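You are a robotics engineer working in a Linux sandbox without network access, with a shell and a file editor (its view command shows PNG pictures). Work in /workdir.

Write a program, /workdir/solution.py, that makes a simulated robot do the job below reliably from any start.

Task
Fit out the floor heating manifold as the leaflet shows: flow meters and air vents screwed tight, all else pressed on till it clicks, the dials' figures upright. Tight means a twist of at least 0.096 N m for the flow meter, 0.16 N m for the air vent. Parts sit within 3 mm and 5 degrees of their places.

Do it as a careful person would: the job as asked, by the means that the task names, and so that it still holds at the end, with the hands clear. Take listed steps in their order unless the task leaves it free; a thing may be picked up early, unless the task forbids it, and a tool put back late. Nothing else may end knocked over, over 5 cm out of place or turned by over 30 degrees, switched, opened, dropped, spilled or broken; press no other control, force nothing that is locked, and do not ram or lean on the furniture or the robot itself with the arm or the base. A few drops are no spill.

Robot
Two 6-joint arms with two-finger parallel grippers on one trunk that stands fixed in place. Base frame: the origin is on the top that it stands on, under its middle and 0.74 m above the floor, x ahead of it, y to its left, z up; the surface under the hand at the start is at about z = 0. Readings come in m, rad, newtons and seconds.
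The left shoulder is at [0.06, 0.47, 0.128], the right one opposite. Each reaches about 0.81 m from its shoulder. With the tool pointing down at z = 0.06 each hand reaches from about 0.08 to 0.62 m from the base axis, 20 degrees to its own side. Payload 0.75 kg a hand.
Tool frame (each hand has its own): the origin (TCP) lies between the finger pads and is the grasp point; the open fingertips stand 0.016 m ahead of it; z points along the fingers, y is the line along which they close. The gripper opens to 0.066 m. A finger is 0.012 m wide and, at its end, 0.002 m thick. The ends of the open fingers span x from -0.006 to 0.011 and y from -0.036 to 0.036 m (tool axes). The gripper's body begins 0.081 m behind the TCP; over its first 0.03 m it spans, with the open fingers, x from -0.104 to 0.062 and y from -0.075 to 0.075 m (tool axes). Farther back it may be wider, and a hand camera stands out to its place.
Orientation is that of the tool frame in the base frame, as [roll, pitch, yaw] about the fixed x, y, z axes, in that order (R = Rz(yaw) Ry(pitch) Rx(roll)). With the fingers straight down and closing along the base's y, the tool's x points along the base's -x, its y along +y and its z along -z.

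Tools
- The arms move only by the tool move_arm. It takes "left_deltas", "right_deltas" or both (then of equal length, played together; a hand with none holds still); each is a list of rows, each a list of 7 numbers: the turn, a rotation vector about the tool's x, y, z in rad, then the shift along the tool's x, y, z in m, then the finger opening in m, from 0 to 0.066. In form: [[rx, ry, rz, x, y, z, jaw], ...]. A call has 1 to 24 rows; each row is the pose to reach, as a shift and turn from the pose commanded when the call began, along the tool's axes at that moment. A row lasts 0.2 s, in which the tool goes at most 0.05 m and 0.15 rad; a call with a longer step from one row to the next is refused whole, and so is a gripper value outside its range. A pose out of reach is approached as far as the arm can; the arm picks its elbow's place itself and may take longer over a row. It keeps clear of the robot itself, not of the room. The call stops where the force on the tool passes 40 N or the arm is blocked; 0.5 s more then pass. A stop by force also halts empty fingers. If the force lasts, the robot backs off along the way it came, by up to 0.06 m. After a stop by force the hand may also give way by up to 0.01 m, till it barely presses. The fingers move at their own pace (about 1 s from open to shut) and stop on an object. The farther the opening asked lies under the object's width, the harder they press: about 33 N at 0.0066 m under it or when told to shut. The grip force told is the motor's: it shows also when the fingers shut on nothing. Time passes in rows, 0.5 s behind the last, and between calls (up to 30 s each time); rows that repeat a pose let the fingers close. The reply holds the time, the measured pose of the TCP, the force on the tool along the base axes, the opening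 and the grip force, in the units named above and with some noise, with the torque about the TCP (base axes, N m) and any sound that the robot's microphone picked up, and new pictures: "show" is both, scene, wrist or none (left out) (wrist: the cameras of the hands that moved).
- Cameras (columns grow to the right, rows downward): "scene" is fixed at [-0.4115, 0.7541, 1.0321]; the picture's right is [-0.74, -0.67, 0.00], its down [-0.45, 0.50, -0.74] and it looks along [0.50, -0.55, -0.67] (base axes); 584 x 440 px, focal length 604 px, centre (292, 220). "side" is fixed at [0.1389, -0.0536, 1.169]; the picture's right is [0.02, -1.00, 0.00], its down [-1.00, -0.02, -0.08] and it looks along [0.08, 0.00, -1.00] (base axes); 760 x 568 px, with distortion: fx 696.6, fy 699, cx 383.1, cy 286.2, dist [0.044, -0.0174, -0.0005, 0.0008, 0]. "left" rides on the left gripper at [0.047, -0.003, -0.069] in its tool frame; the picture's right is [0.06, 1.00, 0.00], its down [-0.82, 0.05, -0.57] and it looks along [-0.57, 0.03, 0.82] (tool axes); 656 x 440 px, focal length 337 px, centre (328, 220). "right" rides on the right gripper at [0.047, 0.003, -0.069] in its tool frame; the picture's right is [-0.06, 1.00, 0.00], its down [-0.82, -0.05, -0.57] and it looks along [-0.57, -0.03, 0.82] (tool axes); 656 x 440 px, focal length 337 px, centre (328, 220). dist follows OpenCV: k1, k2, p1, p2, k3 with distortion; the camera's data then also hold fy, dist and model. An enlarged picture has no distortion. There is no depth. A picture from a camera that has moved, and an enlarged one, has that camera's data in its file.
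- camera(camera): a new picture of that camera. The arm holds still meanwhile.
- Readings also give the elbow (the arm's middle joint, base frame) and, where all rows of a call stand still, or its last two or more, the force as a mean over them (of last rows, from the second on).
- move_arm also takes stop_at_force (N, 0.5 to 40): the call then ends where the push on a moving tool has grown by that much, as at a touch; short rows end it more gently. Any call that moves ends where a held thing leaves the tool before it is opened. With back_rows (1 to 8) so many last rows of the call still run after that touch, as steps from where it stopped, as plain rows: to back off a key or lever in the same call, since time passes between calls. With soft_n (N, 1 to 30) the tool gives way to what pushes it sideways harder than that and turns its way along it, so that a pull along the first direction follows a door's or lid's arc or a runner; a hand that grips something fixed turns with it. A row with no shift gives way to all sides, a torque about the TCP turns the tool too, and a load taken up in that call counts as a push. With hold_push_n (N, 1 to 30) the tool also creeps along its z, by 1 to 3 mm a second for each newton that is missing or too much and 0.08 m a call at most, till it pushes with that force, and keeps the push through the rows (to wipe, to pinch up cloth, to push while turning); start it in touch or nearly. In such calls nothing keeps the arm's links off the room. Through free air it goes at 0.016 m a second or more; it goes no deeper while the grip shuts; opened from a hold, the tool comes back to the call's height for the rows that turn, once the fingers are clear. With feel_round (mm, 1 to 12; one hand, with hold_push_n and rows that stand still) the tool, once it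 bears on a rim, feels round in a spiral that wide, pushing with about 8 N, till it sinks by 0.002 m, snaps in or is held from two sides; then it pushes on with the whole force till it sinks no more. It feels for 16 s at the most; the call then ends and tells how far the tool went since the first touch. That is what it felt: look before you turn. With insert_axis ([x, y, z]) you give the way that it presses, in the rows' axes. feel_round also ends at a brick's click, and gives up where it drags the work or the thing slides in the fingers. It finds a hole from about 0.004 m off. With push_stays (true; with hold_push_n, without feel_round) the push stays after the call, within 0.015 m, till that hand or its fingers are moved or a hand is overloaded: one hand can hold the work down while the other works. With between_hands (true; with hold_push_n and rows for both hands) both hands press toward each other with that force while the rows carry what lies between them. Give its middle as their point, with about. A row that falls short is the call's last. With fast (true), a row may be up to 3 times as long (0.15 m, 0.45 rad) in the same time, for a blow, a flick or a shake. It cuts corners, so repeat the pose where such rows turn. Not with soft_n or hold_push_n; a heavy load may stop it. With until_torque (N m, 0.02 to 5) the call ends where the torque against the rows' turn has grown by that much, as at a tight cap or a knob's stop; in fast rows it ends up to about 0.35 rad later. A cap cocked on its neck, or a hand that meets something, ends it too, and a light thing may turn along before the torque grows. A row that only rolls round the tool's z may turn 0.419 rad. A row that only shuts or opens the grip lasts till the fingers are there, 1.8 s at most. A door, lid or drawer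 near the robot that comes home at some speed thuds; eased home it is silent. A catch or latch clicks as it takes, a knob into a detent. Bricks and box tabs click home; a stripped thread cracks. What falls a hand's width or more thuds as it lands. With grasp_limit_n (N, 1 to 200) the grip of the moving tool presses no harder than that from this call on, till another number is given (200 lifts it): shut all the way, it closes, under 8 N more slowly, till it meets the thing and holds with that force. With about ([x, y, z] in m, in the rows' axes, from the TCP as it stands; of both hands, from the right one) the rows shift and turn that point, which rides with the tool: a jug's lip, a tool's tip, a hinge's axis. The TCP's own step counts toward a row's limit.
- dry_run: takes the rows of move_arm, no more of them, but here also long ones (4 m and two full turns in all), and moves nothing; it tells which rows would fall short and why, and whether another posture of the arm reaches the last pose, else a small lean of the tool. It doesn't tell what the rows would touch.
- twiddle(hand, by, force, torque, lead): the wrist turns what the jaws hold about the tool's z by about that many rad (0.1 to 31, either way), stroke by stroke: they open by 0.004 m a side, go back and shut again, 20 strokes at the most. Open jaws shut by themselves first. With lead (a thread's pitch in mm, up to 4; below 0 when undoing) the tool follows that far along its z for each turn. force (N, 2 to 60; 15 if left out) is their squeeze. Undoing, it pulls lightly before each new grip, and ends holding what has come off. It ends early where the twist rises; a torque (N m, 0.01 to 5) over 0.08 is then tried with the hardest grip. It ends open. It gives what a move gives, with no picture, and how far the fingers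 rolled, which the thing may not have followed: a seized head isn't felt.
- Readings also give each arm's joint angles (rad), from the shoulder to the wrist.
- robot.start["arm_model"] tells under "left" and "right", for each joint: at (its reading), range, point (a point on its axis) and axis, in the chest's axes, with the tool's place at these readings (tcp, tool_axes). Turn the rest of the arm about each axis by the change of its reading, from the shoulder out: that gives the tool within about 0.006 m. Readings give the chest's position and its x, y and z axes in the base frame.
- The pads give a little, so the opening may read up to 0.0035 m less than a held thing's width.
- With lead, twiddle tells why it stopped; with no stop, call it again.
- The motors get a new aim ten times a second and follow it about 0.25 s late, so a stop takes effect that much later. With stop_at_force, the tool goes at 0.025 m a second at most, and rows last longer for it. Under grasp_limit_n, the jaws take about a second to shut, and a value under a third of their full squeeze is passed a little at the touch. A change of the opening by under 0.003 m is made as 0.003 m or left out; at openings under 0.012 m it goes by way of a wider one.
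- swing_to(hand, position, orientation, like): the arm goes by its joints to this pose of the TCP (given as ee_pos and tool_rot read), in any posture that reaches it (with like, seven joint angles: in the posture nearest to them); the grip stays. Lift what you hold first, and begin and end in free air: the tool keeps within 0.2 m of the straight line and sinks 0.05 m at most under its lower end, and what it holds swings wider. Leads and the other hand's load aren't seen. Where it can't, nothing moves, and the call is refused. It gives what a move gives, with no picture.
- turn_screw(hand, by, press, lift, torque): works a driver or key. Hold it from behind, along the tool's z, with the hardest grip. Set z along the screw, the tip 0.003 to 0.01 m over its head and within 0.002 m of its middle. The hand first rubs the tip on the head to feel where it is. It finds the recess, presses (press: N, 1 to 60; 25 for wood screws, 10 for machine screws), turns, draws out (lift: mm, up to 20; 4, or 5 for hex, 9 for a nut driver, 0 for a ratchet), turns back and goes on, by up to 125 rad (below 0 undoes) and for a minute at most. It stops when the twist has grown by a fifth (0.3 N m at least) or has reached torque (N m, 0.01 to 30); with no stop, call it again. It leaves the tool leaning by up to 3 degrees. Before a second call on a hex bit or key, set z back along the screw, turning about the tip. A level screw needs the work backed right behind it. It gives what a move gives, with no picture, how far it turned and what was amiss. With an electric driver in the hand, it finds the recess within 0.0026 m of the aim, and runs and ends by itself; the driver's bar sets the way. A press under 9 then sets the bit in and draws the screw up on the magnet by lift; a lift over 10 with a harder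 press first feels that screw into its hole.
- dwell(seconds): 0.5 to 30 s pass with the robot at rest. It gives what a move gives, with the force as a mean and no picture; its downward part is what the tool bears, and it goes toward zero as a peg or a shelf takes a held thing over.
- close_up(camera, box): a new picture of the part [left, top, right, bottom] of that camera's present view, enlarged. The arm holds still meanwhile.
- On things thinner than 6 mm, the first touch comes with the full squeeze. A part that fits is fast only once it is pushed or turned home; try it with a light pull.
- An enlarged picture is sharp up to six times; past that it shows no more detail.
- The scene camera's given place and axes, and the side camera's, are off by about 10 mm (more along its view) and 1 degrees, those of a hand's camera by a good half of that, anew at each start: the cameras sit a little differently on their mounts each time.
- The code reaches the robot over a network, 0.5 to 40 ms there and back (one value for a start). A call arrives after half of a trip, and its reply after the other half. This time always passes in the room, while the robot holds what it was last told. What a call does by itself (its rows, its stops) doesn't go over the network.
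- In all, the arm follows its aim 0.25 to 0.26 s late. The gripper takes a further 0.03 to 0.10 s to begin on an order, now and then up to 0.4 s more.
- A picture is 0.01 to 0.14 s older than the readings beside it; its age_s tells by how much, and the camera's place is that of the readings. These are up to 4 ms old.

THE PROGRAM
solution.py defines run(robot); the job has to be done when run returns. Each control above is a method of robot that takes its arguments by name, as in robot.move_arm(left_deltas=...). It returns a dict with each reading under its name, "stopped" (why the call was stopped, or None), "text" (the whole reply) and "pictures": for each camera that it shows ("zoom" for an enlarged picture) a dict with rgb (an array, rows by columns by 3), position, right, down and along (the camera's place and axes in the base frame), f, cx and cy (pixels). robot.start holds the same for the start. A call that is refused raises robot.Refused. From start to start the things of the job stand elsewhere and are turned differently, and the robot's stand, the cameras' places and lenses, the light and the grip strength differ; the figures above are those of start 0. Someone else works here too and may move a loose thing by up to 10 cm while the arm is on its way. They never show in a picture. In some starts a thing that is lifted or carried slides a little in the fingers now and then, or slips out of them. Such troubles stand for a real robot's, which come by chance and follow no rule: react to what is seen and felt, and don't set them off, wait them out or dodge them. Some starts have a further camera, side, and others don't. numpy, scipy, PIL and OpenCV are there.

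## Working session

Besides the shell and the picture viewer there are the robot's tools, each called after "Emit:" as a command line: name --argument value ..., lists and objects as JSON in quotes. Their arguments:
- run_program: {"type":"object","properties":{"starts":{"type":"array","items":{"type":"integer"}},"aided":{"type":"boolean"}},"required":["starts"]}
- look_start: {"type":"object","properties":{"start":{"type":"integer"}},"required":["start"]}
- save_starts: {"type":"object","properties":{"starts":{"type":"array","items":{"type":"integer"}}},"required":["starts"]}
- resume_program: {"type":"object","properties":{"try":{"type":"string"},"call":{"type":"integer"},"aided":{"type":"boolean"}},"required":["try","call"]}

Start 0 reads:
clock: 0.0
left_ee_pos: [0.2969, 0.294, 0.3308]
left_tool_rot: [3.136, -0.011, 3.138]
left_ft_force: [-0.2, -0.3, 0.3]
left_ft_torque: [0.03, 0.0, 0.01]
left_opening: 0.0659
left_gripper_force: 0.1
left_joint angles: [0.637, -0.15, 0.0, 1.393, 0.002, 1.913, 0.634]
left_elbow: [0.071, 0.4621, 0.4341]
right_ee_pos: [0.3004, -0.4699, 0.3251]
right_tool_rot: [-3.14, -0.01, -3.136]
right_ft_force: [0.0, 0.0, -0.1]
right_ft_torque: [-0.02, 0.02, -0.02]
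right_opening: 0.0659
right_gripper_force: 0.0
right_joint angles: [0.002, -0.333, 0.0, 1.587, -0.002, 1.901, -0.003]
right_elbow: [0.0181, -0.47, 0.4311]
chest position: [-0.0001, -0.0, 0.1281]
chest axes: [[1.0, 0.0, 0.0], [0.0, 1.0, 0.0], [0.0, 0.0, 1.0]]
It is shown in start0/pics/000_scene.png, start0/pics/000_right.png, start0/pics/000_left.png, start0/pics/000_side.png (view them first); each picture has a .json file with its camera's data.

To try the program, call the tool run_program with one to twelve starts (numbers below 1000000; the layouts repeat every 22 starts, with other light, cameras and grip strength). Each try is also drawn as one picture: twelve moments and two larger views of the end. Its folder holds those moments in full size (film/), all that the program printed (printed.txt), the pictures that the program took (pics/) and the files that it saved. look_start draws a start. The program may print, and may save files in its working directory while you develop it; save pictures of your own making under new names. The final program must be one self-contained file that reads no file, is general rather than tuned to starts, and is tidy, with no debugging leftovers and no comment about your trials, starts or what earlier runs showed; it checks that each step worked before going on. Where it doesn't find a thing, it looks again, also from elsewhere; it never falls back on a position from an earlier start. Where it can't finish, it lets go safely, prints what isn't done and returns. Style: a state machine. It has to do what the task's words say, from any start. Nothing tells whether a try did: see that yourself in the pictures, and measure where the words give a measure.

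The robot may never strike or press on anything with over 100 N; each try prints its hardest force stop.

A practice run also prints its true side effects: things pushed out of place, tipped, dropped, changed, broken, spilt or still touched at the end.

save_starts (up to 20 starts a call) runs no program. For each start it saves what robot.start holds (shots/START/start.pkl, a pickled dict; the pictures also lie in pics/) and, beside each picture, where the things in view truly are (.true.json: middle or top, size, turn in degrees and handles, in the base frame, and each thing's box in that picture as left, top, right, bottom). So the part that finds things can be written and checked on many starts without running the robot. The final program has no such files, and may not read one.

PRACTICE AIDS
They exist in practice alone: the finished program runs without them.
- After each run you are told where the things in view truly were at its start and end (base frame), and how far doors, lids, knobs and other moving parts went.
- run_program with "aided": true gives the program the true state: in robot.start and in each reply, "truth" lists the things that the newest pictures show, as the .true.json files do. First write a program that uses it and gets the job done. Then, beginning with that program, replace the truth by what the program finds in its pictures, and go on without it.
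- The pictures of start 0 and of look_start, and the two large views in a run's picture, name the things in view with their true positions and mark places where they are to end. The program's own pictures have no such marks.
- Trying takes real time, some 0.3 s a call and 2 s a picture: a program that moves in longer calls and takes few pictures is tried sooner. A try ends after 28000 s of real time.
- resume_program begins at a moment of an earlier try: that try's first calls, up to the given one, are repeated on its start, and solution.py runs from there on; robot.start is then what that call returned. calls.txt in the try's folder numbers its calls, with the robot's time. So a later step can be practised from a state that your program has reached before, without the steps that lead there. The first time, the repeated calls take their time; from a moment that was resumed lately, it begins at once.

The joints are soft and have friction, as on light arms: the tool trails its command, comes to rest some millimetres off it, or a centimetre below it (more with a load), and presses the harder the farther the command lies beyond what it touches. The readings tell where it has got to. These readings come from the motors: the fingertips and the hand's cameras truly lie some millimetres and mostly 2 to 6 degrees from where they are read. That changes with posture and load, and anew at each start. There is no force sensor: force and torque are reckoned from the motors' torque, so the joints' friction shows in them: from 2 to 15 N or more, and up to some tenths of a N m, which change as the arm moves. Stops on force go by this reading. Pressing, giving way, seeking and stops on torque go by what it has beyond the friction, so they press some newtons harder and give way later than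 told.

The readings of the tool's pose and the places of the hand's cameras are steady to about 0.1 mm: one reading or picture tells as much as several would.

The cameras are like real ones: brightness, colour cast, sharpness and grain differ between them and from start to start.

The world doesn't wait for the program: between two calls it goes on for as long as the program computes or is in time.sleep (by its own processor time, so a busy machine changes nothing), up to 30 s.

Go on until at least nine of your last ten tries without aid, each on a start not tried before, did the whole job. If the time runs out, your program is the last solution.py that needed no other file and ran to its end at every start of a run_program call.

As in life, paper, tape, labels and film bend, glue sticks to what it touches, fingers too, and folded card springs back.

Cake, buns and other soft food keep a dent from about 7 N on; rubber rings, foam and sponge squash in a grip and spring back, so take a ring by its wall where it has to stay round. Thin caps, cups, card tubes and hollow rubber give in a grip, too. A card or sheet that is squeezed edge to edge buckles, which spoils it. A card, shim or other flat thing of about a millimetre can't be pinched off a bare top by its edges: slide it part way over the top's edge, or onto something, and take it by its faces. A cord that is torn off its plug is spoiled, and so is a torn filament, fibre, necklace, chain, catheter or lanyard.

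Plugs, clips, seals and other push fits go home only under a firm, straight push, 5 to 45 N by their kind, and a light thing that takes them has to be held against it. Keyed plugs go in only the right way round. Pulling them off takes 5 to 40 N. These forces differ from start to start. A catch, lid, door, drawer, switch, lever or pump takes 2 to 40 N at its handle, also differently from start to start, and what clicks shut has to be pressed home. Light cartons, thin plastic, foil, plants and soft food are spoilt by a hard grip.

```bash
cd /workdir; ls -laR . | head -50; for f in start0/pics/*.json; do echo $f; cat $f; echo; done
```

```text
.:
total 16
drwxr-xr-x  4 agent agent 4096 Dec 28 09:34 .
drwxr-xr-x 22 root  root  4096 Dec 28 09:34 ..
drwxr-xr-x  2 agent agent 4096 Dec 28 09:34 pics
drwxr-xr-x  3 agent agent 4096 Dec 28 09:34 start0

./pics:
total 8
drwxr-xr-x 2 agent agent 4096 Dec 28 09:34 .
drwxr-xr-x 4 agent agent 4096 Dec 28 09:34 ..

./start0:
total 12
drwxr-xr-x 3 agent agent 4096 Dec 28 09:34 .
drwxr-xr-x 4 agent agent 4096 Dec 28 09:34 ..
drwxr-xr-x 2 agent agent 4096 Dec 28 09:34 pics

./start0/pics:
total 1820
drwxr-xr-x 2 agent agent   4096 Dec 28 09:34 .
drwxr-xr-x 3 agent agent   4096 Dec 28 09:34 ..
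-rw-r--r-- 1 agent agent    198 Jan  1  1970 000_left.json
-rw-r--r-- 1 agent agent 363206 Jan  1  1970 000_left.png
-rw-r--r-- 1 agent agent    201 Jan  1  1970 000_right.json
-rw-r--r-- 1 agent agent 391232 Jan  1  1970 000_right.png
-rw-r--r-- 1 agent agent    199 Jan  1  1970 000_scene.json
-rw-r--r-- 1 agent agent 403178 Jan  1  1970 000_scene.png
-rw-r--r-- 1 agent agent    276 Jan  1  1970 000_side.json
-rw-r--r-- 1 agent agent 672822 Jan  1  1970 000_side.png
start0/pics/000_left.json
{"position": [0.2508, 0.2913, 0.4007], "right": [-0.0546, 0.9985, 0.0077], "down": [0.8237, 0.0407, 0.5656], "along": [0.5644, 0.0372, -0.8247], "f": 337.0, "cx": 328.0, "cy": 220.0, "age_s": 0.042}
start0/pics/000_right.json
{"position": [0.2536, -0.4671, 0.3934], "right": [0.0567, 0.9984, -0.0008], "down": [0.8235, -0.0463, 0.5655], "along": [0.5645, -0.0328, -0.8248], "f": 337.0, "cx": 328.0, "cy": 220.0, "age_s": 0.047}
start0/pics/000_scene.json
{"position": [-0.4115, 0.7541, 1.0321], "right": [-0.7435, -0.6688, 0.0], "down": [-0.4475, 0.4975, -0.7432], "along": [0.497, -0.5525, -0.6691], "f": 604.4, "cx": 292.0, "cy": 220.0, "age_s": 0.098}
start0/pics/000_side.json
{"position": [0.1389, -0.0536, 1.169], "right": [0.0162, -0.9999, 0.0], "down": [-0.9964, -0.0161, -0.0826], "along": [0.0826, 0.0013, -0.9966], "f": 696.6, "cx": 383.1, "cy": 286.2, "fy": 699.0, "dist": [0.044, -0.0174, -0.0005, 0.0008, 0], "model": "radial", "age_s": 0.057}
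```

View /workdir/start0/pics/000_scene.png

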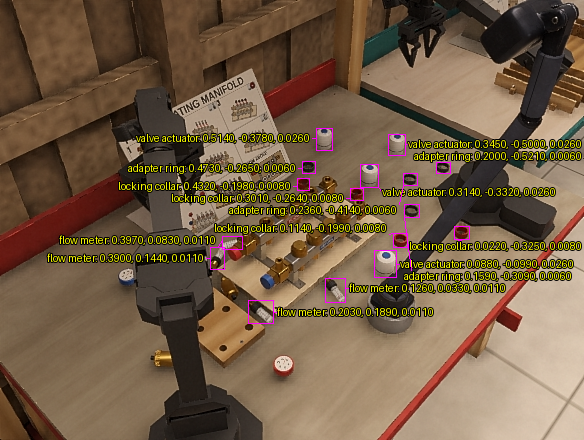

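View /workdir/start0/pics/000_side.png

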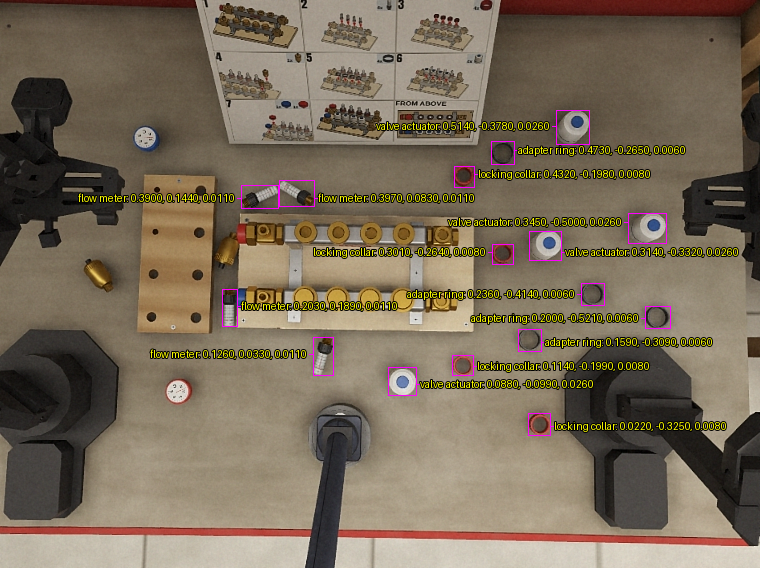

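View /workdir/start0/pics/000_left.png

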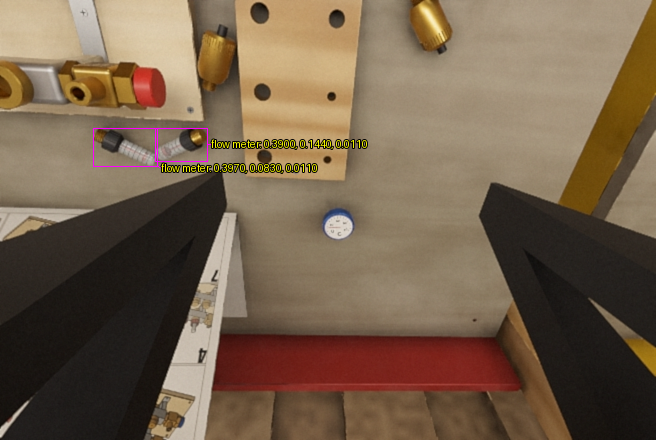

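View /workdir/start0/pics/000_right.png

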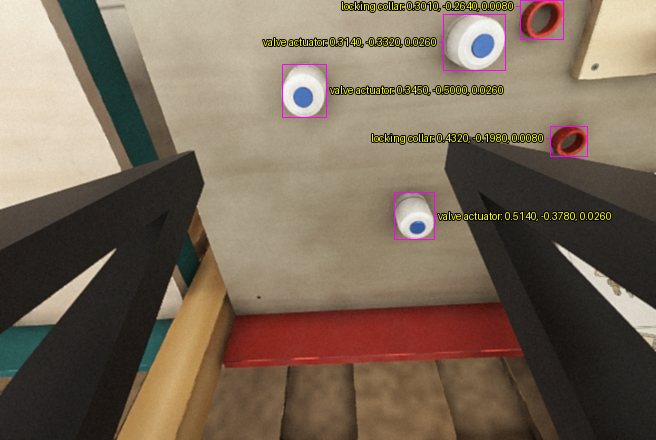

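Emit:
save_starts --starts '[0,1,2,3,4,5,6,7,8,9,10,11,12,13,14,15,16,17,18,19]'

```text
shots/0: start.pkl, pics/000_scene.true.json, pics/000_right.true.json, pics/000_left.true.json, pics/000_side.true.json
shots/1: start.pkl, pics/000_scene.true.json, pics/000_right.true.json, pics/000_left.true.json, pics/000_side.true.json
shots/2: start.pkl, pics/000_scene.true.json, pics/000_right.true.json, pics/000_left.true.json, pics/000_side.true.json
shots/3: start.pkl, pics/000_scene.true.json, pics/000_right.true.json, pics/000_left.true.json, pics/000_side.true.json
shots/4: start.pkl, pics/000_scene.true.json, pics/000_right.true.json, pics/000_left.true.json, pics/000_side.true.json
shots/5: start.pkl, pics/000_scene.true.json, pics/000_right.true.json, pics/000_left.true.json, pics/000_side.true.json
shots/6: start.pkl, pics/000_scene.true.json, pics/000_right.true.json, pics/000_left.true.json, pics/000_side.true.json
shots/7: start.pkl, pics/000_scene.true.json, pics/000_right.true.json, pics/000_left.true.json, pics/000_side.true.json
shots/8: start.pkl, pics/000_scene.true.json, pics/000_right.true.json, pics/000_left.true.json, pics/000_side.true.json
shots/9: start.pkl, pics/000_scene.true.json, pics/000_right.true.json, pics/000_left.true.json, pics/000_side.true.json
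shots/10: start.pkl, pics/000_scene.true.json, pics/000_right.true.json, pics/000_left.true.json, pics/000_side.true.json
shots/11: start.pkl, pics/000_scene.true.json, pics/000_right.true.json, pics/000_left.true.json, pics/000_side.true.json
shots/12: start.pkl, pics/000_scene.true.json, pics/000_right.true.json, pics/000_left.true.json, pics/000_side.true.json
shots/13: start.pkl, pics/000_scene.true.json, pics/000_right.true.json, pics/000_left.true.json, pics/000_side.true.json
shots/14: start.pkl, pics/000_scene.true.json, pics/000_right.true.json, pics/000_left.true.json, pics/000_side.true.json
shots/15: start.pkl, pics/000_scene.true.json, pics/000_right.true.json, pics/000_left.true.json, pics/000_side.true.json
shots/16: start.pkl, pics/000_scene.true.json, pics/000_right.true.json, pics/000_left.true.json, pics/000_side.true.json
shots/17: start.pkl, pics/000_scene.true.json, pics/000_right.true.json, pics/000_left.true.json, pics/000_side.true.json
shots/18: start.pkl, pics/000_scene.true.json, pics/000_right.true.json, pics/000_left.true.json, pics/000_side.true.json
shots/19: start.pkl, pics/000_scene.true.json, pics/000_right.true.json, pics/000_left.true.json, pics/000_side.true.json
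```

```bash
cd /workdir; nproc; free -g; python3 -V; python3 -c "import numpy, scipy, cv2, PIL; print(numpy.__version__, scipy.__version__, cv2.__version__, PIL.__version__)"; pip list 2>/dev/null; which gcc g++ cc; df -h .
```

```text
2
               total        used        free      shared  buff/cache   available
Mem:               3           0           3           0           0           3
Swap:              0           0           0
Python 3.13.15
2.3.5 1.16.1 4.12.0 12.3.0
Filesystem      Size  Used Avail Use% Mounted on
/dev/vda        252G  1.5G   80G   2% /which: no gcc in (/usr/local/sbin:/usr/local/bin:/usr/sbin:/usr/bin:/sbin:/bin)
which: no g++ in (/usr/local/sbin:/usr/local/bin:/usr/sbin:/usr/bin:/sbin:/bin)
which: no cc in (/usr/local/sbin:/usr/local/bin:/usr/sbin:/usr/bin:/sbin:/bin)
```

Emit:
save_starts --starts '[20,21,22,23,24,25,26,27,28,29,30,31,32,33,34,35,36,37,38,39]'

```text
shots/20: start.pkl, pics/000_scene.true.json, pics/000_right.true.json, pics/000_left.true.json, pics/000_side.true.json
shots/21: start.pkl, pics/000_scene.true.json, pics/000_right.true.json, pics/000_left.true.json, pics/000_side.true.json
shots/22: start.pkl, pics/000_scene.true.json, pics/000_right.true.json, pics/000_left.true.json, pics/000_side.true.json
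shots/23: start.pkl, pics/000_scene.true.json, pics/000_right.true.json, pics/000_left.true.json, pics/000_side.true.json
shots/24: start.pkl, pics/000_scene.true.json, pics/000_right.true.json, pics/000_left.true.json, pics/000_side.true.json
shots/25: start.pkl, pics/000_scene.true.json, pics/000_right.true.json, pics/000_left.true.json, pics/000_side.true.json
shots/26: start.pkl, pics/000_scene.true.json, pics/000_right.true.json, pics/000_left.true.json, pics/000_side.true.json
shots/27: start.pkl, pics/000_scene.true.json, pics/000_right.true.json, pics/000_left.true.json, pics/000_side.true.json
shots/28: start.pkl, pics/000_scene.true.json, pics/000_right.true.json, pics/000_left.true.json, pics/000_side.true.json
shots/29: start.pkl, pics/000_scene.true.json, pics/000_right.true.json, pics/000_left.true.json, pics/000_side.true.json
shots/30: start.pkl, pics/000_scene.true.json, pics/000_right.true.json, pics/000_left.true.json, pics/000_side.true.json
shots/31: start.pkl, pics/000_scene.true.json, pics/000_right.true.json, pics/000_left.true.json, pics/000_side.true.json
shots/32: start.pkl, pics/000_scene.true.json, pics/000_right.true.json, pics/000_left.true.json, pics/000_side.true.json
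shots/33: start.pkl, pics/000_scene.true.json, pics/000_right.true.json, pics/000_left.true.json, pics/000_side.true.json
shots/34: start.pkl, pics/000_scene.true.json, pics/000_right.true.json, pics/000_left.true.json, pics/000_side.true.json
shots/35: start.pkl, pics/000_scene.true.json, pics/000_right.true.json, pics/000_left.true.json, pics/000_side.true.json
shots/36: start.pkl, pics/000_scene.true.json, pics/000_right.true.json, pics/000_left.true.json, pics/000_side.true.json
shots/37: start.pkl, pics/000_scene.true.json, pics/000_right.true.json, pics/000_left.true.json, pics/000_side.true.json
shots/38: start.pkl, pics/000_scene.true.json, pics/000_right.true.json, pics/000_left.true.json, pics/000_side.true.json
shots/39: start.pkl, pics/000_scene.true.json, pics/000_right.true.json, pics/000_left.true.json, pics/000_side.true.json
```

```bash
cd /workdir; ls -la shots/0 shots/0/pics; cat shots/0/pics/000_side.true.json; echo; python3 -c "
import pickle, pprint
d=pickle.load(open('shots/0/start.pkl','rb'))
for k,v in d.items():
    if k=='pictures':
        for c,p in v.items():
            print(c,{a:(b if a!='rgb' else b.shape) for a,b in p.items()})
    else:
        print(k); pprint.pprint(v,width=200)
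"; ls /usr/local/lib/python3.13/site-packages
```

```text
shots/0:
total 3728
drwxr-xr-x  3 agent agent    4096 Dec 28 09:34 .
drwxr-xr-x 42 agent agent    4096 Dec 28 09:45 ..
drwxr-xr-x  2 agent agent    4096 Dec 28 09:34 pics
-rw-r--r--  1 agent agent 3802895 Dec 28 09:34 start.pkl

shots/0/pics:
total 1876
drwxr-xr-x 2 agent agent   4096 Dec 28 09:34 .
drwxr-xr-x 3 agent agent   4096 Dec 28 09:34 ..
-rw-r--r-- 1 agent agent    198 Jan  1  1970 000_left.json
-rw-r--r-- 1 agent agent 383970 Jan  1  1970 000_left.png
-rw-r--r-- 1 agent agent   2404 Jan  1  1970 000_left.true.json
-rw-r--r-- 1 agent agent    201 Jan  1  1970 000_right.json
-rw-r--r-- 1 agent agent 406050 Jan  1  1970 000_right.png
-rw-r--r-- 1 agent agent   2486 Jan  1  1970 000_right.true.json
-rw-r--r-- 1 agent agent    199 Jan  1  1970 000_scene.json
-rw-r--r-- 1 agent agent 397325 Jan  1  1970 000_scene.png
-rw-r--r-- 1 agent agent   2811 Jan  1  1970 000_scene.true.json
-rw-r--r-- 1 agent agent    276 Jan  1  1970 000_side.json
-rw-r--r-- 1 agent agent 682240 Jan  1  1970 000_side.png
-rw-r--r-- 1 agent agent   2811 Jan  1  1970 000_side.true.json
{"time_s": 0.0, "things": [{"name": "flow meter", "centre": [0.203, 0.189, 0.011], "size": [0.024, 0.024, 0.062], "yaw": 111.0, "tilt": 96, "foot_top_z": [-0.007, 0.028], "box": [222, 289, 237, 326]}, {"name": "locking collar", "centre": [0.432, -0.198, 0.008], "size": [0.033, 0.033, 0.016], "yaw": -36.0, "tilt": 0, "foot_top_z": [0.0, 0.016], "box": [454, 166, 474, 187]}, {"name": "adapter ring", "centre": [0.2, -0.521, 0.006], "size": [0.036, 0.036, 0.012], "yaw": 142.0, "tilt": 0, "foot_top_z": [0.0, 0.012], "box": [645, 306, 670, 328]}, {"name": "valve actuator", "centre": [0.314, -0.332, 0.026], "size": [0.044, 0.044, 0.052], "yaw": -107.0, "tilt": 0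, "foot_top_z": [0.0, 0.052], "box": [529, 231, 561, 260]}, {"name": "flow meter", "centre": [0.39, 0.144, 0.011], "size": [0.024, 0.024, 0.062], "yaw": 7.0, "tilt": 96, "foot_top_z": [-0.007, 0.028], "box": [241, 185, 278, 208]}, {"name": "locking collar", "centre": [0.022, -0.325, 0.008], "size": [0.033, 0.033, 0.016], "yaw": 106.0, "tilt": 0, "foot_top_z": [0.0, 0.016], "box": [528, 413, 550, 435]}, {"name": "adapter ring", "centre": [0.473, -0.265, 0.006], "size": [0.036, 0.036, 0.012], "yaw": -71.0, "tilt": 0, "foot_top_z": [0.0, 0.012], "box": [491, 141, 514, 164]}, {"name": "valve actuator", "centre": [0.088, -0.099, 0.026], "size": [0.044, 0.044, 0.052], "yaw": -144.0, "tilt": 0, "foot_top_z": [0.0, 0.052], "box": [388, 367, 416, 395]}, {"name": "flow meter", "centre": [0.126, 0.033, 0.011], "size": [0.024, 0.024, 0.062], "yaw": 94.0, "tilt": 96, "foot_top_z": [-0.007, 0.028], "box": [313, 337, 333, 375]}, {"name": "locking collar", "centre": [0.114, -0.199, 0.008], "size": [0.033, 0.033, 0.016], "yaw": -94.0, "tilt": 0, "foot_top_z": [0.0, 0.016], "box": [452, 355, 473, 375]}, {"name": "adapter ring", "centre": [0.236, -0.414, 0.006], "size": [0.036, 0.036, 0.012], "yaw": -52.0, "tilt": 0, "foot_top_z": [0.0, 0.012], "box": [581, 283, 604, 305]}, {"name": "valve actuator", "centre": [0.514, -0.378, 0.026], "size": [0.044, 0.044, 0.052], "yaw": -165.0, "tilt": 0, "foot_top_z": [0.0, 0.052], "box": [556, 110, 589, 144]}, {"name": "flow meter", "centre": [0.397, 0.083, 0.011], "size": [0.024, 0.024, 0.062], "yaw": -25.0, "tilt": 96, "foot_top_z": [-0.009, 0.031], "box": [279, 180, 314, 206]}, {"name": "locking collar", "centre": [0.301, -0.264, 0.008], "size": [0.033, 0.033, 0.016], "yaw": 27.0, "tilt": 0, "foot_top_z": [0.0, 0.016], "box": [492, 244, 513, 264]}, {"name":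 "adapter ring", "centre": [0.159, -0.309, 0.006], "size": [0.036, 0.036, 0.012], "yaw": -172.0, "tilt": 0, "foot_top_z": [0.0, 0.012], "box": [518, 329, 541, 351]}, {"name": "valve actuator", "centre": [0.345, -0.5, 0.026], "size": [0.044, 0.044, 0.052], "yaw": -139.0, "tilt": 0, "foot_top_z": [0.0, 0.052], "box": [628, 213, 666, 243]}]}
stopped
None
text
('clock: 0.0\n'
 'left_ee_pos: [0.2969, 0.294, 0.3308]\n'
 'left_tool_rot: [3.136, -0.011, 3.138]\n'
 'left_ft_force: [-0.2, -0.3, 0.3]\n'
 'left_ft_torque: [0.03, 0.0, 0.01]\n'
 'left_opening: 0.0659\n'
 'left_gripper_force: 0.1\n'
 'left_joint angles: [0.637, -0.15, 0.0, 1.393, 0.002, 1.913, 0.634]\n'
 'left_elbow: [0.071, 0.4621, 0.4341]\n'
 'right_ee_pos: [0.3004, -0.4699, 0.3251]\n'
 'right_tool_rot: [-3.14, -0.01, -3.136]\n'
 'right_ft_force: [0.0, 0.0, -0.1]\n'
 'right_ft_torque: [-0.02, 0.02, -0.02]\n'
 'right_opening: 0.0659\n'
 'right_gripper_force: 0.0\n'
 'right_joint angles: [0.002, -0.333, 0.0, 1.587, -0.002, 1.901, -0.003]\n'
 'right_elbow: [0.0181, -0.47, 0.4311]\n'
 'chest position: [-0.0001, -0.0, 0.1281]\n'
 'chest axes: [[1.0, 0.0, 0.0], [0.0, 1.0, 0.0], [0.0, 0.0, 1.0]]')
clock
0.0
left_ee_pos
[0.2969, 0.294, 0.3308]
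left_tool_rot
[3.136, -0.011, 3.138]
left_ft_force
[-0.2, -0.3, 0.3]
left_ft_torque
[0.03, 0.0, 0.01]
left_opening
0.0659
left_gripper_force
0.1
left_joint angles
[0.637, -0.15, 0.0, 1.393, 0.002, 1.913, 0.634]
left_elbow
[0.071, 0.4621, 0.4341]
right_ee_pos
[0.3004, -0.4699, 0.3251]
right_tool_rot
[-3.14, -0.01, -3.136]
right_ft_force
[0.0, 0.0, -0.1]
right_ft_torque
[-0.02, 0.02, -0.02]
right_opening
0.0659
right_gripper_force
0.0
right_joint angles
[0.002, -0.333, 0.0, 1.587, -0.002, 1.901, -0.003]
right_elbow
[0.0181, -0.47, 0.4311]
chest position
[-0.0001, -0.0, 0.1281]
chest axes
[[1.0, 0.0, 0.0], [0.0, 1.0, 0.0], [0.0, 0.0, 1.0]]
scene {'position': array([-0.4115,  0.7541,  1.0321]), 'right': array([-0.7435, -0.6688,  0.    ]), 'down': array([-0.4475,  0.4975, -0.7432]), 'along': array([ 0.497 , -0.5525, -0.6691]), 'f': 604.4, 'cx': 292.0, 'cy': 220.0, 'age_s': 0.098, 'rgb': (440, 584, 3)}
right {'position': array([ 0.2536, -0.4671,  0.3934]), 'right': array([ 5.670e-02,  9.984e-01, -8.000e-04]), 'down': array([ 0.8235, -0.0463,  0.5655]), 'along': array([ 0.5645, -0.0328, -0.8248]), 'f': 337.0, 'cx': 328.0, 'cy': 220.0, 'age_s': 0.047, 'rgb': (440, 656, 3)}
left {'position': array([0.2508, 0.2913, 0.4007]), 'right': array([-0.0546,  0.9985,  0.0077]), 'down': array([0.8237, 0.0407, 0.5656]), 'along': array([ 0.5644,  0.0372, -0.8247]), 'f': 337.0, 'cx': 328.0, 'cy': 220.0, 'age_s': 0.042, 'rgb': (440, 656, 3)}
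side {'position': array([ 0.1389, -0.0536,  1.169 ]), 'right': array([ 0.0162, -0.9999,  0.    ]), 'down': array([-0.9964, -0.0161, -0.0826]), 'along': array([ 0.0826,  0.0013, -0.9966]), 'f': 696.6, 'cx': 383.1, 'cy': 286.2, 'fy': 699.0, 'dist': array([ 0.044 , -0.0174, -0.0005,  0.0008,  0.    ]), 'model': 'radial', 'age_s': 0.057, 'rgb': (568, 760, 3)}
arm_model
{'left': {'at': [0.63757, -0.1508, 0.0, 1.3926, 0.00244, 1.91288, 0.63408],
          'axis': [[0.0, 0.0, -1.0], [0.5952, 0.8036, 0.0], [0.0, 0.0, 0.0], [0.5952, 0.8036, 0.0], [-0.7605, 0.5632, -0.3232], [0.5958, 0.8031, -0.0023], [0.0118, -0.0059, 0.9999]],
          'point': [[0.06, 0.47, -0.048], [0.06, 0.47, 0.0], [0.06, 0.47, 0.0], [0.0711, 0.4618, 0.3056], [0.2232, 0.3491, 0.3702], [0.2992, 0.2928, 0.4025], [0.298, 0.2934, 0.2978]],
          'range': [[-3.05433, 3.05433], [-1.81514, 1.22173], [0.0, 0.0], [0.03491, 3.10669], [-3.05433, 3.05433], [-1.8326, 2.19911], [-3.05433, 3.05433]],
          'slides': [False, False, False, False, False, False, False],
          'tcp': [0.2969, 0.294, 0.2028],
          'tool_axes': [[-0.9999, 0.0033, 0.011], [0.0034, 1.0, 0.0058], [-0.011, 0.0059, -0.9999]]},
 'right': {'at': [0.00192, -0.33388, 0.0, 1.58633, -0.00122, 1.90084, -0.00419],
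           'axis': [[0.0, 0.0, 1.0], [-0.0019, 1.0, 0.0], [0.0, 0.0, 0.0], [-0.0019, 1.0, 0.0], [0.9498, 0.0018, 0.313], [-0.0015, 1.0, -0.0011], [-0.0116, -0.0011, -0.9999]],
           'point': [[0.06, -0.47, -0.048], [0.06, -0.47, 0.0], [0.06, -0.47, 0.0], [0.018, -0.4701, 0.303], [0.2079, -0.4697, 0.3656], [0.3029, -0.4695, 0.3969], [0.3017, -0.4697, 0.2921]],
           'range': [[-3.05433, 3.05433], [-1.81514, 1.22173], [0.0, 0.0], [0.03491, 3.10669], [-3.05433, 3.05433], [-1.8326, 2.19911], [-3.05433, 3.05433]],
           'slides': [False, False, False, False, False, False, False],
           'tcp': [0.3006, -0.4698, 0.1971],
```

```bash
cd /workdir; python3 -c "
import json,collections,pickle
for s in range(40):
    d=json.load(open(f'shots/{s}/pics/000_scene.true.json'))
    c=collections.Counter(t['name'] for t in d['things'])
    p=pickle.load(open(f'shots/{s}/start.pkl','rb'))
    print(s,dict(c),list(p['pictures']), p['left_ee_pos'],p['right_ee_pos'], p['pictures']['scene']['position'], p['pictures']['scene']['rgb'].shape, p['pictures']['side']['position'] if 'side' in p['pictures'] else None)
"
mkdir -p v; python3 -c "
from PIL import Image
for k in range(2):
    W=Image.new('RGB',(760*2,568*2))
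    for i in range(4):
        W.paste(Image.open(f'shots/{k*4+i}/pics/000_side.png'),((i%2)*760,(i//2)*568))
    W.save(f'v/side{k}.png')
"
```

```text
0 {'flow meter': 4, 'locking collar': 4, 'adapter ring': 4, 'valve actuator': 4} ['scene', 'right', 'left', 'side'] [0.2969, 0.294, 0.3308] [0.3004, -0.4699, 0.3251] [-0.4115  0.7541  1.0321] (440, 584, 3) [ 0.1389 -0.0536  1.169 ]
1 {'flow meter': 4, 'locking collar': 4, 'adapter ring': 4, 'valve actuator': 4} ['scene', 'right', 'left', 'side'] [0.3306, 0.3552, 0.3317] [0.3006, -0.4701, 0.3249] [-0.4329 -0.9354  0.9441] (440, 584, 3) [ 0.036  -0.0836  1.1759]
2 {'flow meter': 4, 'locking collar': 4, 'adapter ring': 4, 'valve actuator': 4} ['scene', 'right', 'left', 'side'] [0.3069, 0.175, 0.2939] [0.2802, -0.0704, 0.2985] [-0.0011 -0.6987  0.9017] (440, 584, 3) [ 0.0343 -0.0186  1.0971]
3 {'flow meter': 4, 'locking collar': 4, 'adapter ring': 4, 'valve actuator': 4} ['scene', 'right', 'left', 'side'] [0.2705, 0.3525, 0.3203] [0.3006, -0.47, 0.3252] [-0.2679 -0.5245  0.8873] (440, 584, 3) [-0.0948  0.1167  1.1401]
4 {'flow meter': 4, 'locking collar': 4, 'adapter ring': 4, 'valve actuator': 4} ['scene', 'right', 'left', 'side'] [0.3197, 0.3424, 0.3292] [0.3004, -0.4699, 0.325] [-0.3142 -0.7776  1.2181] (440, 584, 3) [-0.0185 -0.145   1.2041]
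5 {'flow meter': 4, 'locking collar': 4, 'adapter ring': 4, 'valve actuator': 4} ['scene', 'right', 'left', 'side'] [0.3048, 0.1788, 0.2661] [0.3396, -0.0951, 0.2645] [ 0.2517 -0.8475  0.8125] (440, 584, 3) [ 0.1221 -0.1242  1.137 ]
6 {'flow meter': 4, 'locking collar': 4, 'adapter ring': 4, 'valve actuator': 4} ['scene', 'right', 'left', 'side'] [0.313, 0.1635, 0.294] [0.3271, -0.1316, 0.2651] [0.7705 0.4002 0.9046] (440, 584, 3) [ 0.0546 -0.2877  1.1672]
7 {'flow meter': 4, 'locking collar': 4, 'adapter ring': 4, 'valve actuator': 4} ['scene', 'right', 'left', 'side'] [0.3093, 0.1708, 0.2661] [0.3696, -0.6616, 0.2576] [0.0419 0.4924 0.8665] (440, 584, 3) [-0.0454 -0.2564  1.101 ]
8 {'flow meter': 4, 'locking collar': 4, 'adapter ring': 4, 'valve actuator': 4} ['scene', 'right', 'left', 'side'] [0.2842, 0.3895, 0.2675] [0.3008, -0.47, 0.3253] [-0.0494  0.6379  1.2671] (440, 584, 3) [0.0305 0.0654 1.1181]
9 {'flow meter': 4, 'locking collar': 4, 'adapter ring': 4, 'valve actuator': 4} ['scene', 'right', 'left', 'side'] [0.3147, 0.2758, 0.3126] [0.3006, -0.4704, 0.3248] [-0.2322  0.57    1.2109] (440, 584, 3) [-0.0633 -0.1421  1.1054]
10 {'flow meter': 4, 'locking collar': 4, 'adapter ring': 4, 'valve actuator': 4} ['scene', 'right', 'left', 'side'] [0.2893, 0.2033, 0.319] [0.3006, -0.4704, 0.3249] [0.7333 0.3835 0.923 ] (440, 584, 3) [ 0.0783 -0.0833  1.1746]
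11 {'flow meter': 4, 'locking collar': 4, 'adapter ring': 4, 'valve actuator': 4} ['scene', 'right', 'left', 'side'] [0.2868, 0.3039, 0.3026] [0.3007, -0.4693, 0.3253] [-0.2151  0.4998  1.2189] (440, 584, 3) [ 0.4127 -0.0988  1.1545]
12 {'flow meter': 4, 'locking collar': 4, 'adapter ring': 4, 'valve actuator': 4} ['scene', 'right', 'left', 'side'] [0.3573, 0.4766, 0.2674] [0.3007, -0.471, 0.3248] [-0.3838  0.5823  1.2326] (440, 584, 3) [-0.066  -0.1501  1.1349]
13 {'flow meter': 4, 'locking collar': 4, 'adapter ring': 4, 'valve actuator': 4} ['scene', 'right', 'left', 'side'] [0.3177, 0.3409, 0.2663] [0.3006, -0.4702, 0.3254] [-0.0326  0.4651  0.9624] (440, 584, 3) [ 0.0356 -0.2015  1.1388]
14 {'flow meter': 4, 'locking collar': 4, 'adapter ring': 4, 'valve actuator': 4} ['scene', 'right', 'left', 'side'] [0.3331, 0.2526, 0.266] [0.2868, -0.0341, 0.2646] [-0.345  -0.8352  1.1304] (440, 584, 3) [ 0.6032 -0.2091  1.1401]
15 {'flow meter': 4, 'locking collar': 4, 'adapter ring': 4, 'valve actuator': 4} ['scene', 'right', 'left', 'side'] [0.2805, 0.2162, 0.3082] [0.2816, -0.0636, 0.2649] [-0.4577  0.9707  1.3095] (440, 584, 3) [-0.0212 -0.1341  1.1236]
16 {'flow meter': 4, 'locking collar': 4, 'adapter ring': 4, 'valve actuator': 4} ['scene', 'right', 'left', 'side'] [0.3365, 0.3059, 0.2667] [0.3004, -0.4698, 0.3251] [-0.4569 -1.1449  1.3351] (440, 584, 3) [ 0.0299 -0.2211  1.1374]
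17 {'flow meter': 4, 'locking collar': 4, 'adapter ring': 4, 'valve actuator': 4} ['scene', 'right', 'left', 'side'] [0.2824, 0.3087, 0.3248] [0.3005, -0.4708, 0.3209] [-0.1701 -0.4877  0.9547] (440, 584, 3) [0.059  0.2449 1.1415]
18 {'flow meter': 4, 'locking collar': 4, 'adapter ring': 4, 'valve actuator': 4} ['scene', 'right', 'left', 'side'] [0.3124, 0.2791, 0.3337] [0.3009, -0.4699, 0.3253] [-0.2904  0.5825  0.7447] (440, 584, 3) [0.003  0.0341 1.1966]
19 {'flow meter': 4, 'locking collar': 4, 'adapter ring': 4, 'valve actuator': 4} ['scene', 'right', 'left', 'side'] [0.3262, 0.3249, 0.2669] [0.3007, -0.4697, 0.3247] [-0.4757 -1.357   1.1454] (440, 584, 3) [0.0269 0.1289 1.1062]
20 {'flow meter': 4, 'locking collar': 4, 'adapter ring': 4, 'valve actuator': 4} ['scene', 'right', 'left', 'side'] [0.3067, 0.1759, 0.2663] [0.3716, -0.6587, 0.2545] [-0.0537  0.6233  1.2096] (440, 584, 3) [ 0.0691 -0.124   1.1652]
21 {'flow meter': 4, 'locking collar': 4, 'adapter ring': 4, 'valve actuator': 4} ['scene', 'right', 'left', 'side'] [0.3145, 0.2759, 0.2669] [0.3008, -0.4696, 0.3251] [-0.5424 -0.8177  0.9684] (440, 584, 3) [ 0.1114 -0.0496  1.1751]
22 {'flow meter': 4, 'locking collar': 4, 'adapter ring': 4, 'valve actuator': 4} ['scene', 'right', 'left', 'side'] [0.2751, 0.3149, 0.3524] [0.3007, -0.4699, 0.325] [-0.3431  0.6655  1.1544] (440, 584, 3) [-0.0959  0.0357  1.1163]
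23 {'flow meter': 4, 'locking collar': 4, 'adapter ring': 4, 'valve actuator': 4} ['scene', 'right', 'left', 'side'] [0.3424, 0.4526, 0.2669] [0.3008, -0.4702, 0.3249] [-0.1719  0.9202  1.0929] (440, 584, 3) [-0.0232  0.0579  1.1829]
24 {'flow meter': 4, 'locking collar': 4, 'adapter ring': 4, 'valve actuator': 4} ['scene', 'right', 'left', 'side'] [0.3154, 0.1581, 0.2655] [0.332, -0.119, 0.2651] [ 0.5876 -1.5341  1.154 ] (440, 584, 3) [ 0.1136 -0.3649  1.1032]
25 {'flow meter': 4, 'locking collar': 4, 'adapter ring': 4, 'valve actuator': 4} ['scene', 'right', 'left', 'side'] [0.3912, 0.3969, 0.2661] [0.3008, -0.4703, 0.3254] [-0.1187 -0.4743  1.01  ] (440, 584, 3) [-0.0065  0.0986  1.1702]
26 {'flow meter': 4, 'locking collar': 4, 'adapter ring': 4, 'valve actuator': 4} ['scene', 'right', 'left', 'side'] [0.2416, 0.3422, 0.3719] [0.3004, -0.4697, 0.3247] [-0.1121 -0.5878  0.9892] (440, 584, 3) [-0.1281  0.0444  1.1814]
27 {'flow meter': 4, 'locking collar': 4, 'adapter ring': 4, 'valve actuator': 4} ['scene', 'right', 'left', 'side'] [0.2888, 0.2045, 0.3133] [0.2863, -0.0369, 0.2644] [ 0.7915 -0.4981  0.9356] (440, 584, 3) [ 0.0861 -0.9169  0.6673]
28 {'flow meter': 4, 'locking collar': 4, 'adapter ring': 4, 'valve actuator': 4} ['scene', 'right', 'left', 'side'] [0.2638, 0.1177, 0.3022] [0.3307, -0.1232, 0.2645] [ 0.6219 -0.8279  0.8151] (440, 584, 3) [0.0826 0.0465 1.1753]
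29 {'flow meter': 4, 'locking collar': 4, 'adapter ring': 4, 'valve actuator': 4} ['scene', 'right', 'left', 'side'] [0.2867, 0.2077, 0.3095] [0.2822, -0.061, 0.2648] [ 0.6838 -0.5622  1.0123] (440, 584, 3) [ 0.085  -0.2461  1.1596]
30 {'flow meter': 4, 'locking collar': 4, 'adapter ring': 4, 'valve actuator': 4} ['scene', 'right', 'left', 'side'] [0.3219, 0.371, 0.2671] [0.3005, -0.47, 0.3254] [-0.6568 -1.0677  1.1738] (440, 584, 3) [ 0.0895 -0.1116  1.1367]
31 {'flow meter': 4, 'locking collar': 4, 'adapter ring': 4, 'valve actuator': 4} ['scene', 'right', 'left', 'side'] [0.2833, 0.2125, 0.3185] [0.3006, -0.4701, 0.3248] [-0.3712 -0.8743  1.0333] (440, 584, 3) [ 0.0052 -0.1968  1.1279]
32 {'flow meter': 4, 'locking collar': 4, 'adapter ring': 4, 'valve actuator': 4} ['scene', 'right', 'left', 'side'] [0.2973, 0.1905, 0.2665] [0.3752, -0.6515, 0.2557] [-0.2475  0.3496  0.858 ] (440, 584, 3) [ 0.0764 -0.1839  1.1773]
33 {'flow meter': 4, 'locking collar': 4, 'adapter ring': 4, 'valve actuator': 4} ['scene', 'right', 'left', 'side'] [0.3186, 0.2698, 0.2663] [0.3005, -0.4691, 0.3254] [ 0.6139 -0.878   0.7421] (440, 584, 3) [-8.0000e-04 -1.6020e-01  1.1186e+00]
34 {'flow meter': 4, 'locking collar': 4, 'adapter ring': 4, 'valve actuator': 4} ['scene', 'right', 'left', 'side'] [0.2916, 0.4521, 0.2675] [0.3006, -0.4708, 0.3249] [-0.023   0.5173  1.0015] (440, 584, 3) [-0.126  -0.0689  1.122 ]
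35 {'flow meter': 4, 'locking collar': 4, 'adapter ring': 4, 'valve actuator': 4} ['scene', 'right', 'left', 'side'] [0.3111, 0.2798, 0.3065] [0.3923, -0.6189, 0.2561] [ 0.6906 -0.7588  0.8479] (440, 584, 3) [ 0.0932 -0.2613  1.1781]
36 {'flow meter': 4, 'locking collar': 4, 'adapter ring': 4, 'valve actuator': 4} ['scene', 'right', 'left', 'side'] [0.2938, 0.1966, 0.266] [0.3006, -0.4699, 0.325] [-0.198   0.5123  1.2119] (440, 584, 3) [ 0.3987 -0.1241  1.177 ]
37 {'flow meter': 4, 'locking collar': 4, 'adapter ring': 4, 'valve actuator': 4} ['scene', 'right', 'left', 'side'] [0.3426, 0.2393, 0.2665] [0.3006, -0.47, 0.3256] [0.0948 0.5005 0.9424] (440, 584, 3) [-0.0433 -0.2268  1.1071]
38 {'flow meter': 4, 'locking collar': 4, 'adapter ring': 4, 'valve actuator': 4} ['scene', 'right', 'left', 'side'] [0.3605, 0.371, 0.2669] [0.3004, -0.4697, 0.3248] [-0.2889  0.7447  1.09  ] (440, 584, 3) [-0.0021 -0.1159  1.1401]
39 {'flow meter': 4, 'locking collar': 4, 'adapter ring': 4, 'valve actuator': 4} ['scene', 'right', 'left', 'side'] [0.2553, 0.3314, 0.3408] [0.3007, -0.4705, 0.3249] [-0.0648 -0.602   0.9219] (440, 584, 3) [-0.0507  0.038   1.1448]
```

View /workdir/v/side0.png

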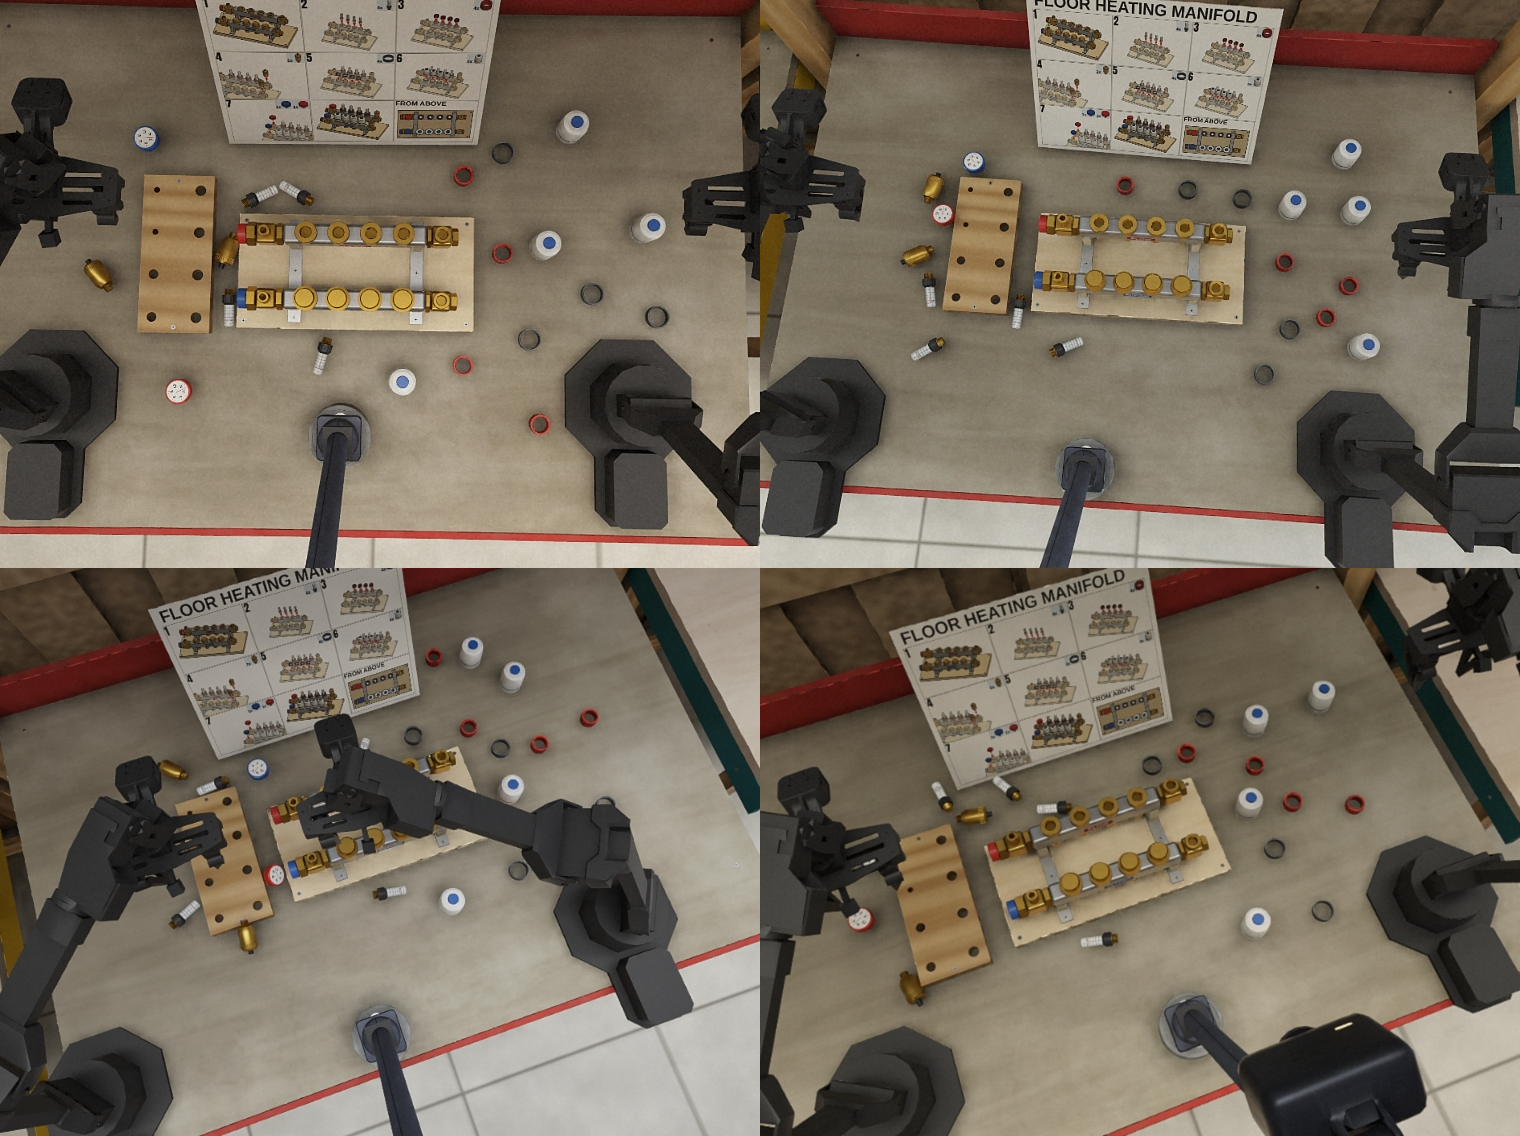

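```bash
cd /workdir; cat > solution.py <<'EOF'
import numpy as np
from PIL import Image
def run(robot):
    print([k for k in robot.start])
    print(robot.start.get('truth'))
    print([m for m in dir(robot) if not m.startswith('_')])
    boxes=[(265,0,395,98),(355,0,485,98),(440,0,540,75),(255,45,385,143),(340,50,470,148),(400,85,510,168),(260,90,370,173),(260,190,400,335),(370,190,500,335),(140,130,280,350)]
    for i,b in enumerate(boxes):
        r=robot.close_up(camera='side',box=list(b))
        p=r['pictures']['zoom']
        print(i,p['rgb'].shape,{k:v for k,v in p.items() if k!='rgb'})
        if i==0: print(r['text'], r.keys(), r.get('truth'))
EOF
```

```text
(no output)
```

Emit:
run_program --starts '[1]' --aided true

```text
start 1: the program ran to its end; ended at 0 s after 10 calls; force stops 0; side effects: none; picture: runs/003_start1/film.png
truly, at the start (base frame, m): flow meter middle [0.208, 0.054, 0.011], turned 27.0 degrees; locking collar middle [0.294, -0.419, 0.008], turned -175.0 degrees; adapter ring middle [0.183, -0.308, 0.006], turned -134.0 degrees; valve actuator middle [0.242, -0.482, 0.026], turned 159.0 degrees; flow meter middle [0.268, 0.148, 0.011], turned 107.0 degrees; locking collar middle [0.395, -0.342, 0.008], turned 36.0 degrees; adapter ring middle [0.269, -0.353, 0.006], turned -12.0 degrees; valve actuator middle [0.616, -0.455, 0.026], turned -79.0 degrees; flow meter middle [0.189, 0.303, 0.011], turned 53.0 degrees; locking collar middle [0.529, -0.031, 0.008], turned 175.0 degrees; adapter ring middle [0.518, -0.259, 0.006], turned -95.0 degrees; valve actuator middle [0.504, -0.352, 0.026], turned 89.0 degrees; flow meter middle [0.297, 0.315, 0.011], turned 122.0 degrees; locking collar middle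 [0.357, -0.461, 0.008], turned -79.0 degrees; adapter ring middle [0.53, -0.153, 0.006], turned 29.0 degrees; valve actuator middle [0.501, -0.471, 0.026], turned 105.0 degrees
truly, at the end (base frame, m): flow meter middle [0.208, 0.054, 0.011], turned 27.0 degrees; locking collar middle [0.294, -0.419, 0.008], turned -175.0 degrees; adapter ring middle [0.183, -0.308, 0.006], turned -134.0 degrees; valve actuator middle [0.242, -0.482, 0.026], turned 159.0 degrees; flow meter middle [0.268, 0.148, 0.011], turned 107.0 degrees; locking collar middle [0.395, -0.342, 0.008], turned 36.0 degrees; adapter ring middle [0.269, -0.353, 0.006], turned -12.0 degrees; valve actuator middle [0.616, -0.455, 0.026], turned -79.0 degrees; flow meter middle [0.189, 0.303, 0.011], turned 53.0 degrees; locking collar middle [0.529, -0.031, 0.008], turned 175.0 degrees; adapter ring middle [0.518, -0.259, 0.006], turned -95.0 degrees; valve actuator middle [0.504, -0.352, 0.026], turned 89.0 degrees; flow meter middle [0.297, 0.315, 0.011], turned 122.0 degrees; locking collar middle [0.357, -0.461, 0.008], turned -79.0 degrees; adapter ring middle [0.53, -0.153, 0.006], turned 29.0 degrees; valve actuator middle [0.501, -0.471, 0.026], turned 105.0 degrees
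.012], 'yaw': 29.0, 'tilt': 0, 'foot_top_z': [0.0, 0.012]}, {'name': 'valve actuator', 'centre': [0.501, -0.471, 0.026], 'size': [0.044, 0.044, 0.052], 'yaw': 105.0, 'tilt': 0, 'foot_top_z': [0.0, 0.052]}]
1 (568, 760, 3) {'position': array([ 0.036 , -0.0836,  1.1759]), 'right': array([ 0.0774, -0.997 ,  0.    ]), 'down': array([-0.9694, -0.0752, -0.2338]), 'along': array([ 0.2331,  0.0181, -0.9723]), 'f': 3780.4, 'cx': 164.8, 'cy': 1663.2, 'age_s': 0.112}
2 (568, 760, 3) {'position': array([ 0.036 , -0.0836,  1.1759]), 'right': array([ 0.0774, -0.997 ,  0.    ]), 'down': array([-0.9694, -0.0752, -0.2338]), 'along': array([ 0.2331,  0.0181, -0.9723]), 'f': 4920.9, 'cx': -430.6, 'cy': 2163.9, 'age_s': 0.118}
3 (568, 760, 3) {'position': array([ 0.036 , -0.0836,  1.1759]), 'right': array([ 0.0774, -0.997 ,  0.    ]), 'down': array([-0.9694, -0.0752, -0.2338]), 'along': array([ 0.2331,  0.0181, -0.9723]), 'f': 3775.7, 'cx': 749.1, 'cy': 1402.1, 'age_s': 0.125}
4 (568, 760, 3) {'position': array([ 0.036 , -0.0836,  1.1759]), 'right': array([ 0.0774, -0.997 ,  0.    ]), 'down': array([-0.9694, -0.0752, -0.2338]), 'along': array([ 0.2331,  0.0181, -0.9723]), 'f': 3773.4, 'cx': 252.2, 'cy': 1372.8, 'age_s': 0.099}
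5 (568, 760, 3) {'position': array([ 0.036 , -0.0836,  1.1759]), 'right': array([ 0.0774, -0.997 ,  0.    ]), 'down': array([-0.9694, -0.0752, -0.2338]), 'along': array([ 0.2331,  0.0181, -0.9723]), 'f': 4445.8, 'cx': -114.7, 'cy': 1379.2, 'age_s': 0.119}
6 (568, 760, 3) {'position': array([ 0.036 , -0.0836,  1.1759]), 'right': array([ 0.0774, -0.997 ,  0.    ]), 'down': array([-0.9694, -0.0752, -0.2338]), 'along': array([ 0.2331,  0.0181, -0.9723]), 'f': 4450.1, 'cx': 849.9, 'cy': 1346.3, 'age_s': 0.125}
7 (568, 760, 3) {'position': array([ 0.036 , -0.0836,  1.1759]), 'right': array([ 0.0774, -0.997 ,  0.    ]), 'down': array([-0.9694, -0.0752, -0.2338]), 'along': array([ 0.2331,  0.0181, -0.9723]), 'f': 2533.1, 'cx': 588.7, 'cy': 376.9, 'age_s': 0.122}
8 (568, 760, 3) {'position': array([ 0.036 , -0.0836,  1.1759]), 'right': array([ 0.0774, -0.997 ,  0.    ]), 'down': array([-0.9694, -0.0752, -0.2338]), 'along': array([ 0.2331,  0.0181, -0.9723]), 'f': 2533.1, 'cx': 176.1, 'cy': 376.9, 'age_s': 0.119}
9 (568, 760, 3) {'position': array([ 0.036 , -0.0836,  1.1759]), 'right': array([ 0.0774, -0.997 ,  0.    ]), 'down': array([-0.9694, -0.0752, -0.2338]), 'along': array([ 0.2331,  0.0181, -0.9723]), 'f': 1672.6, 'cx': 827.8, 'cy': 403.1, 'age_s': 0.126}
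```

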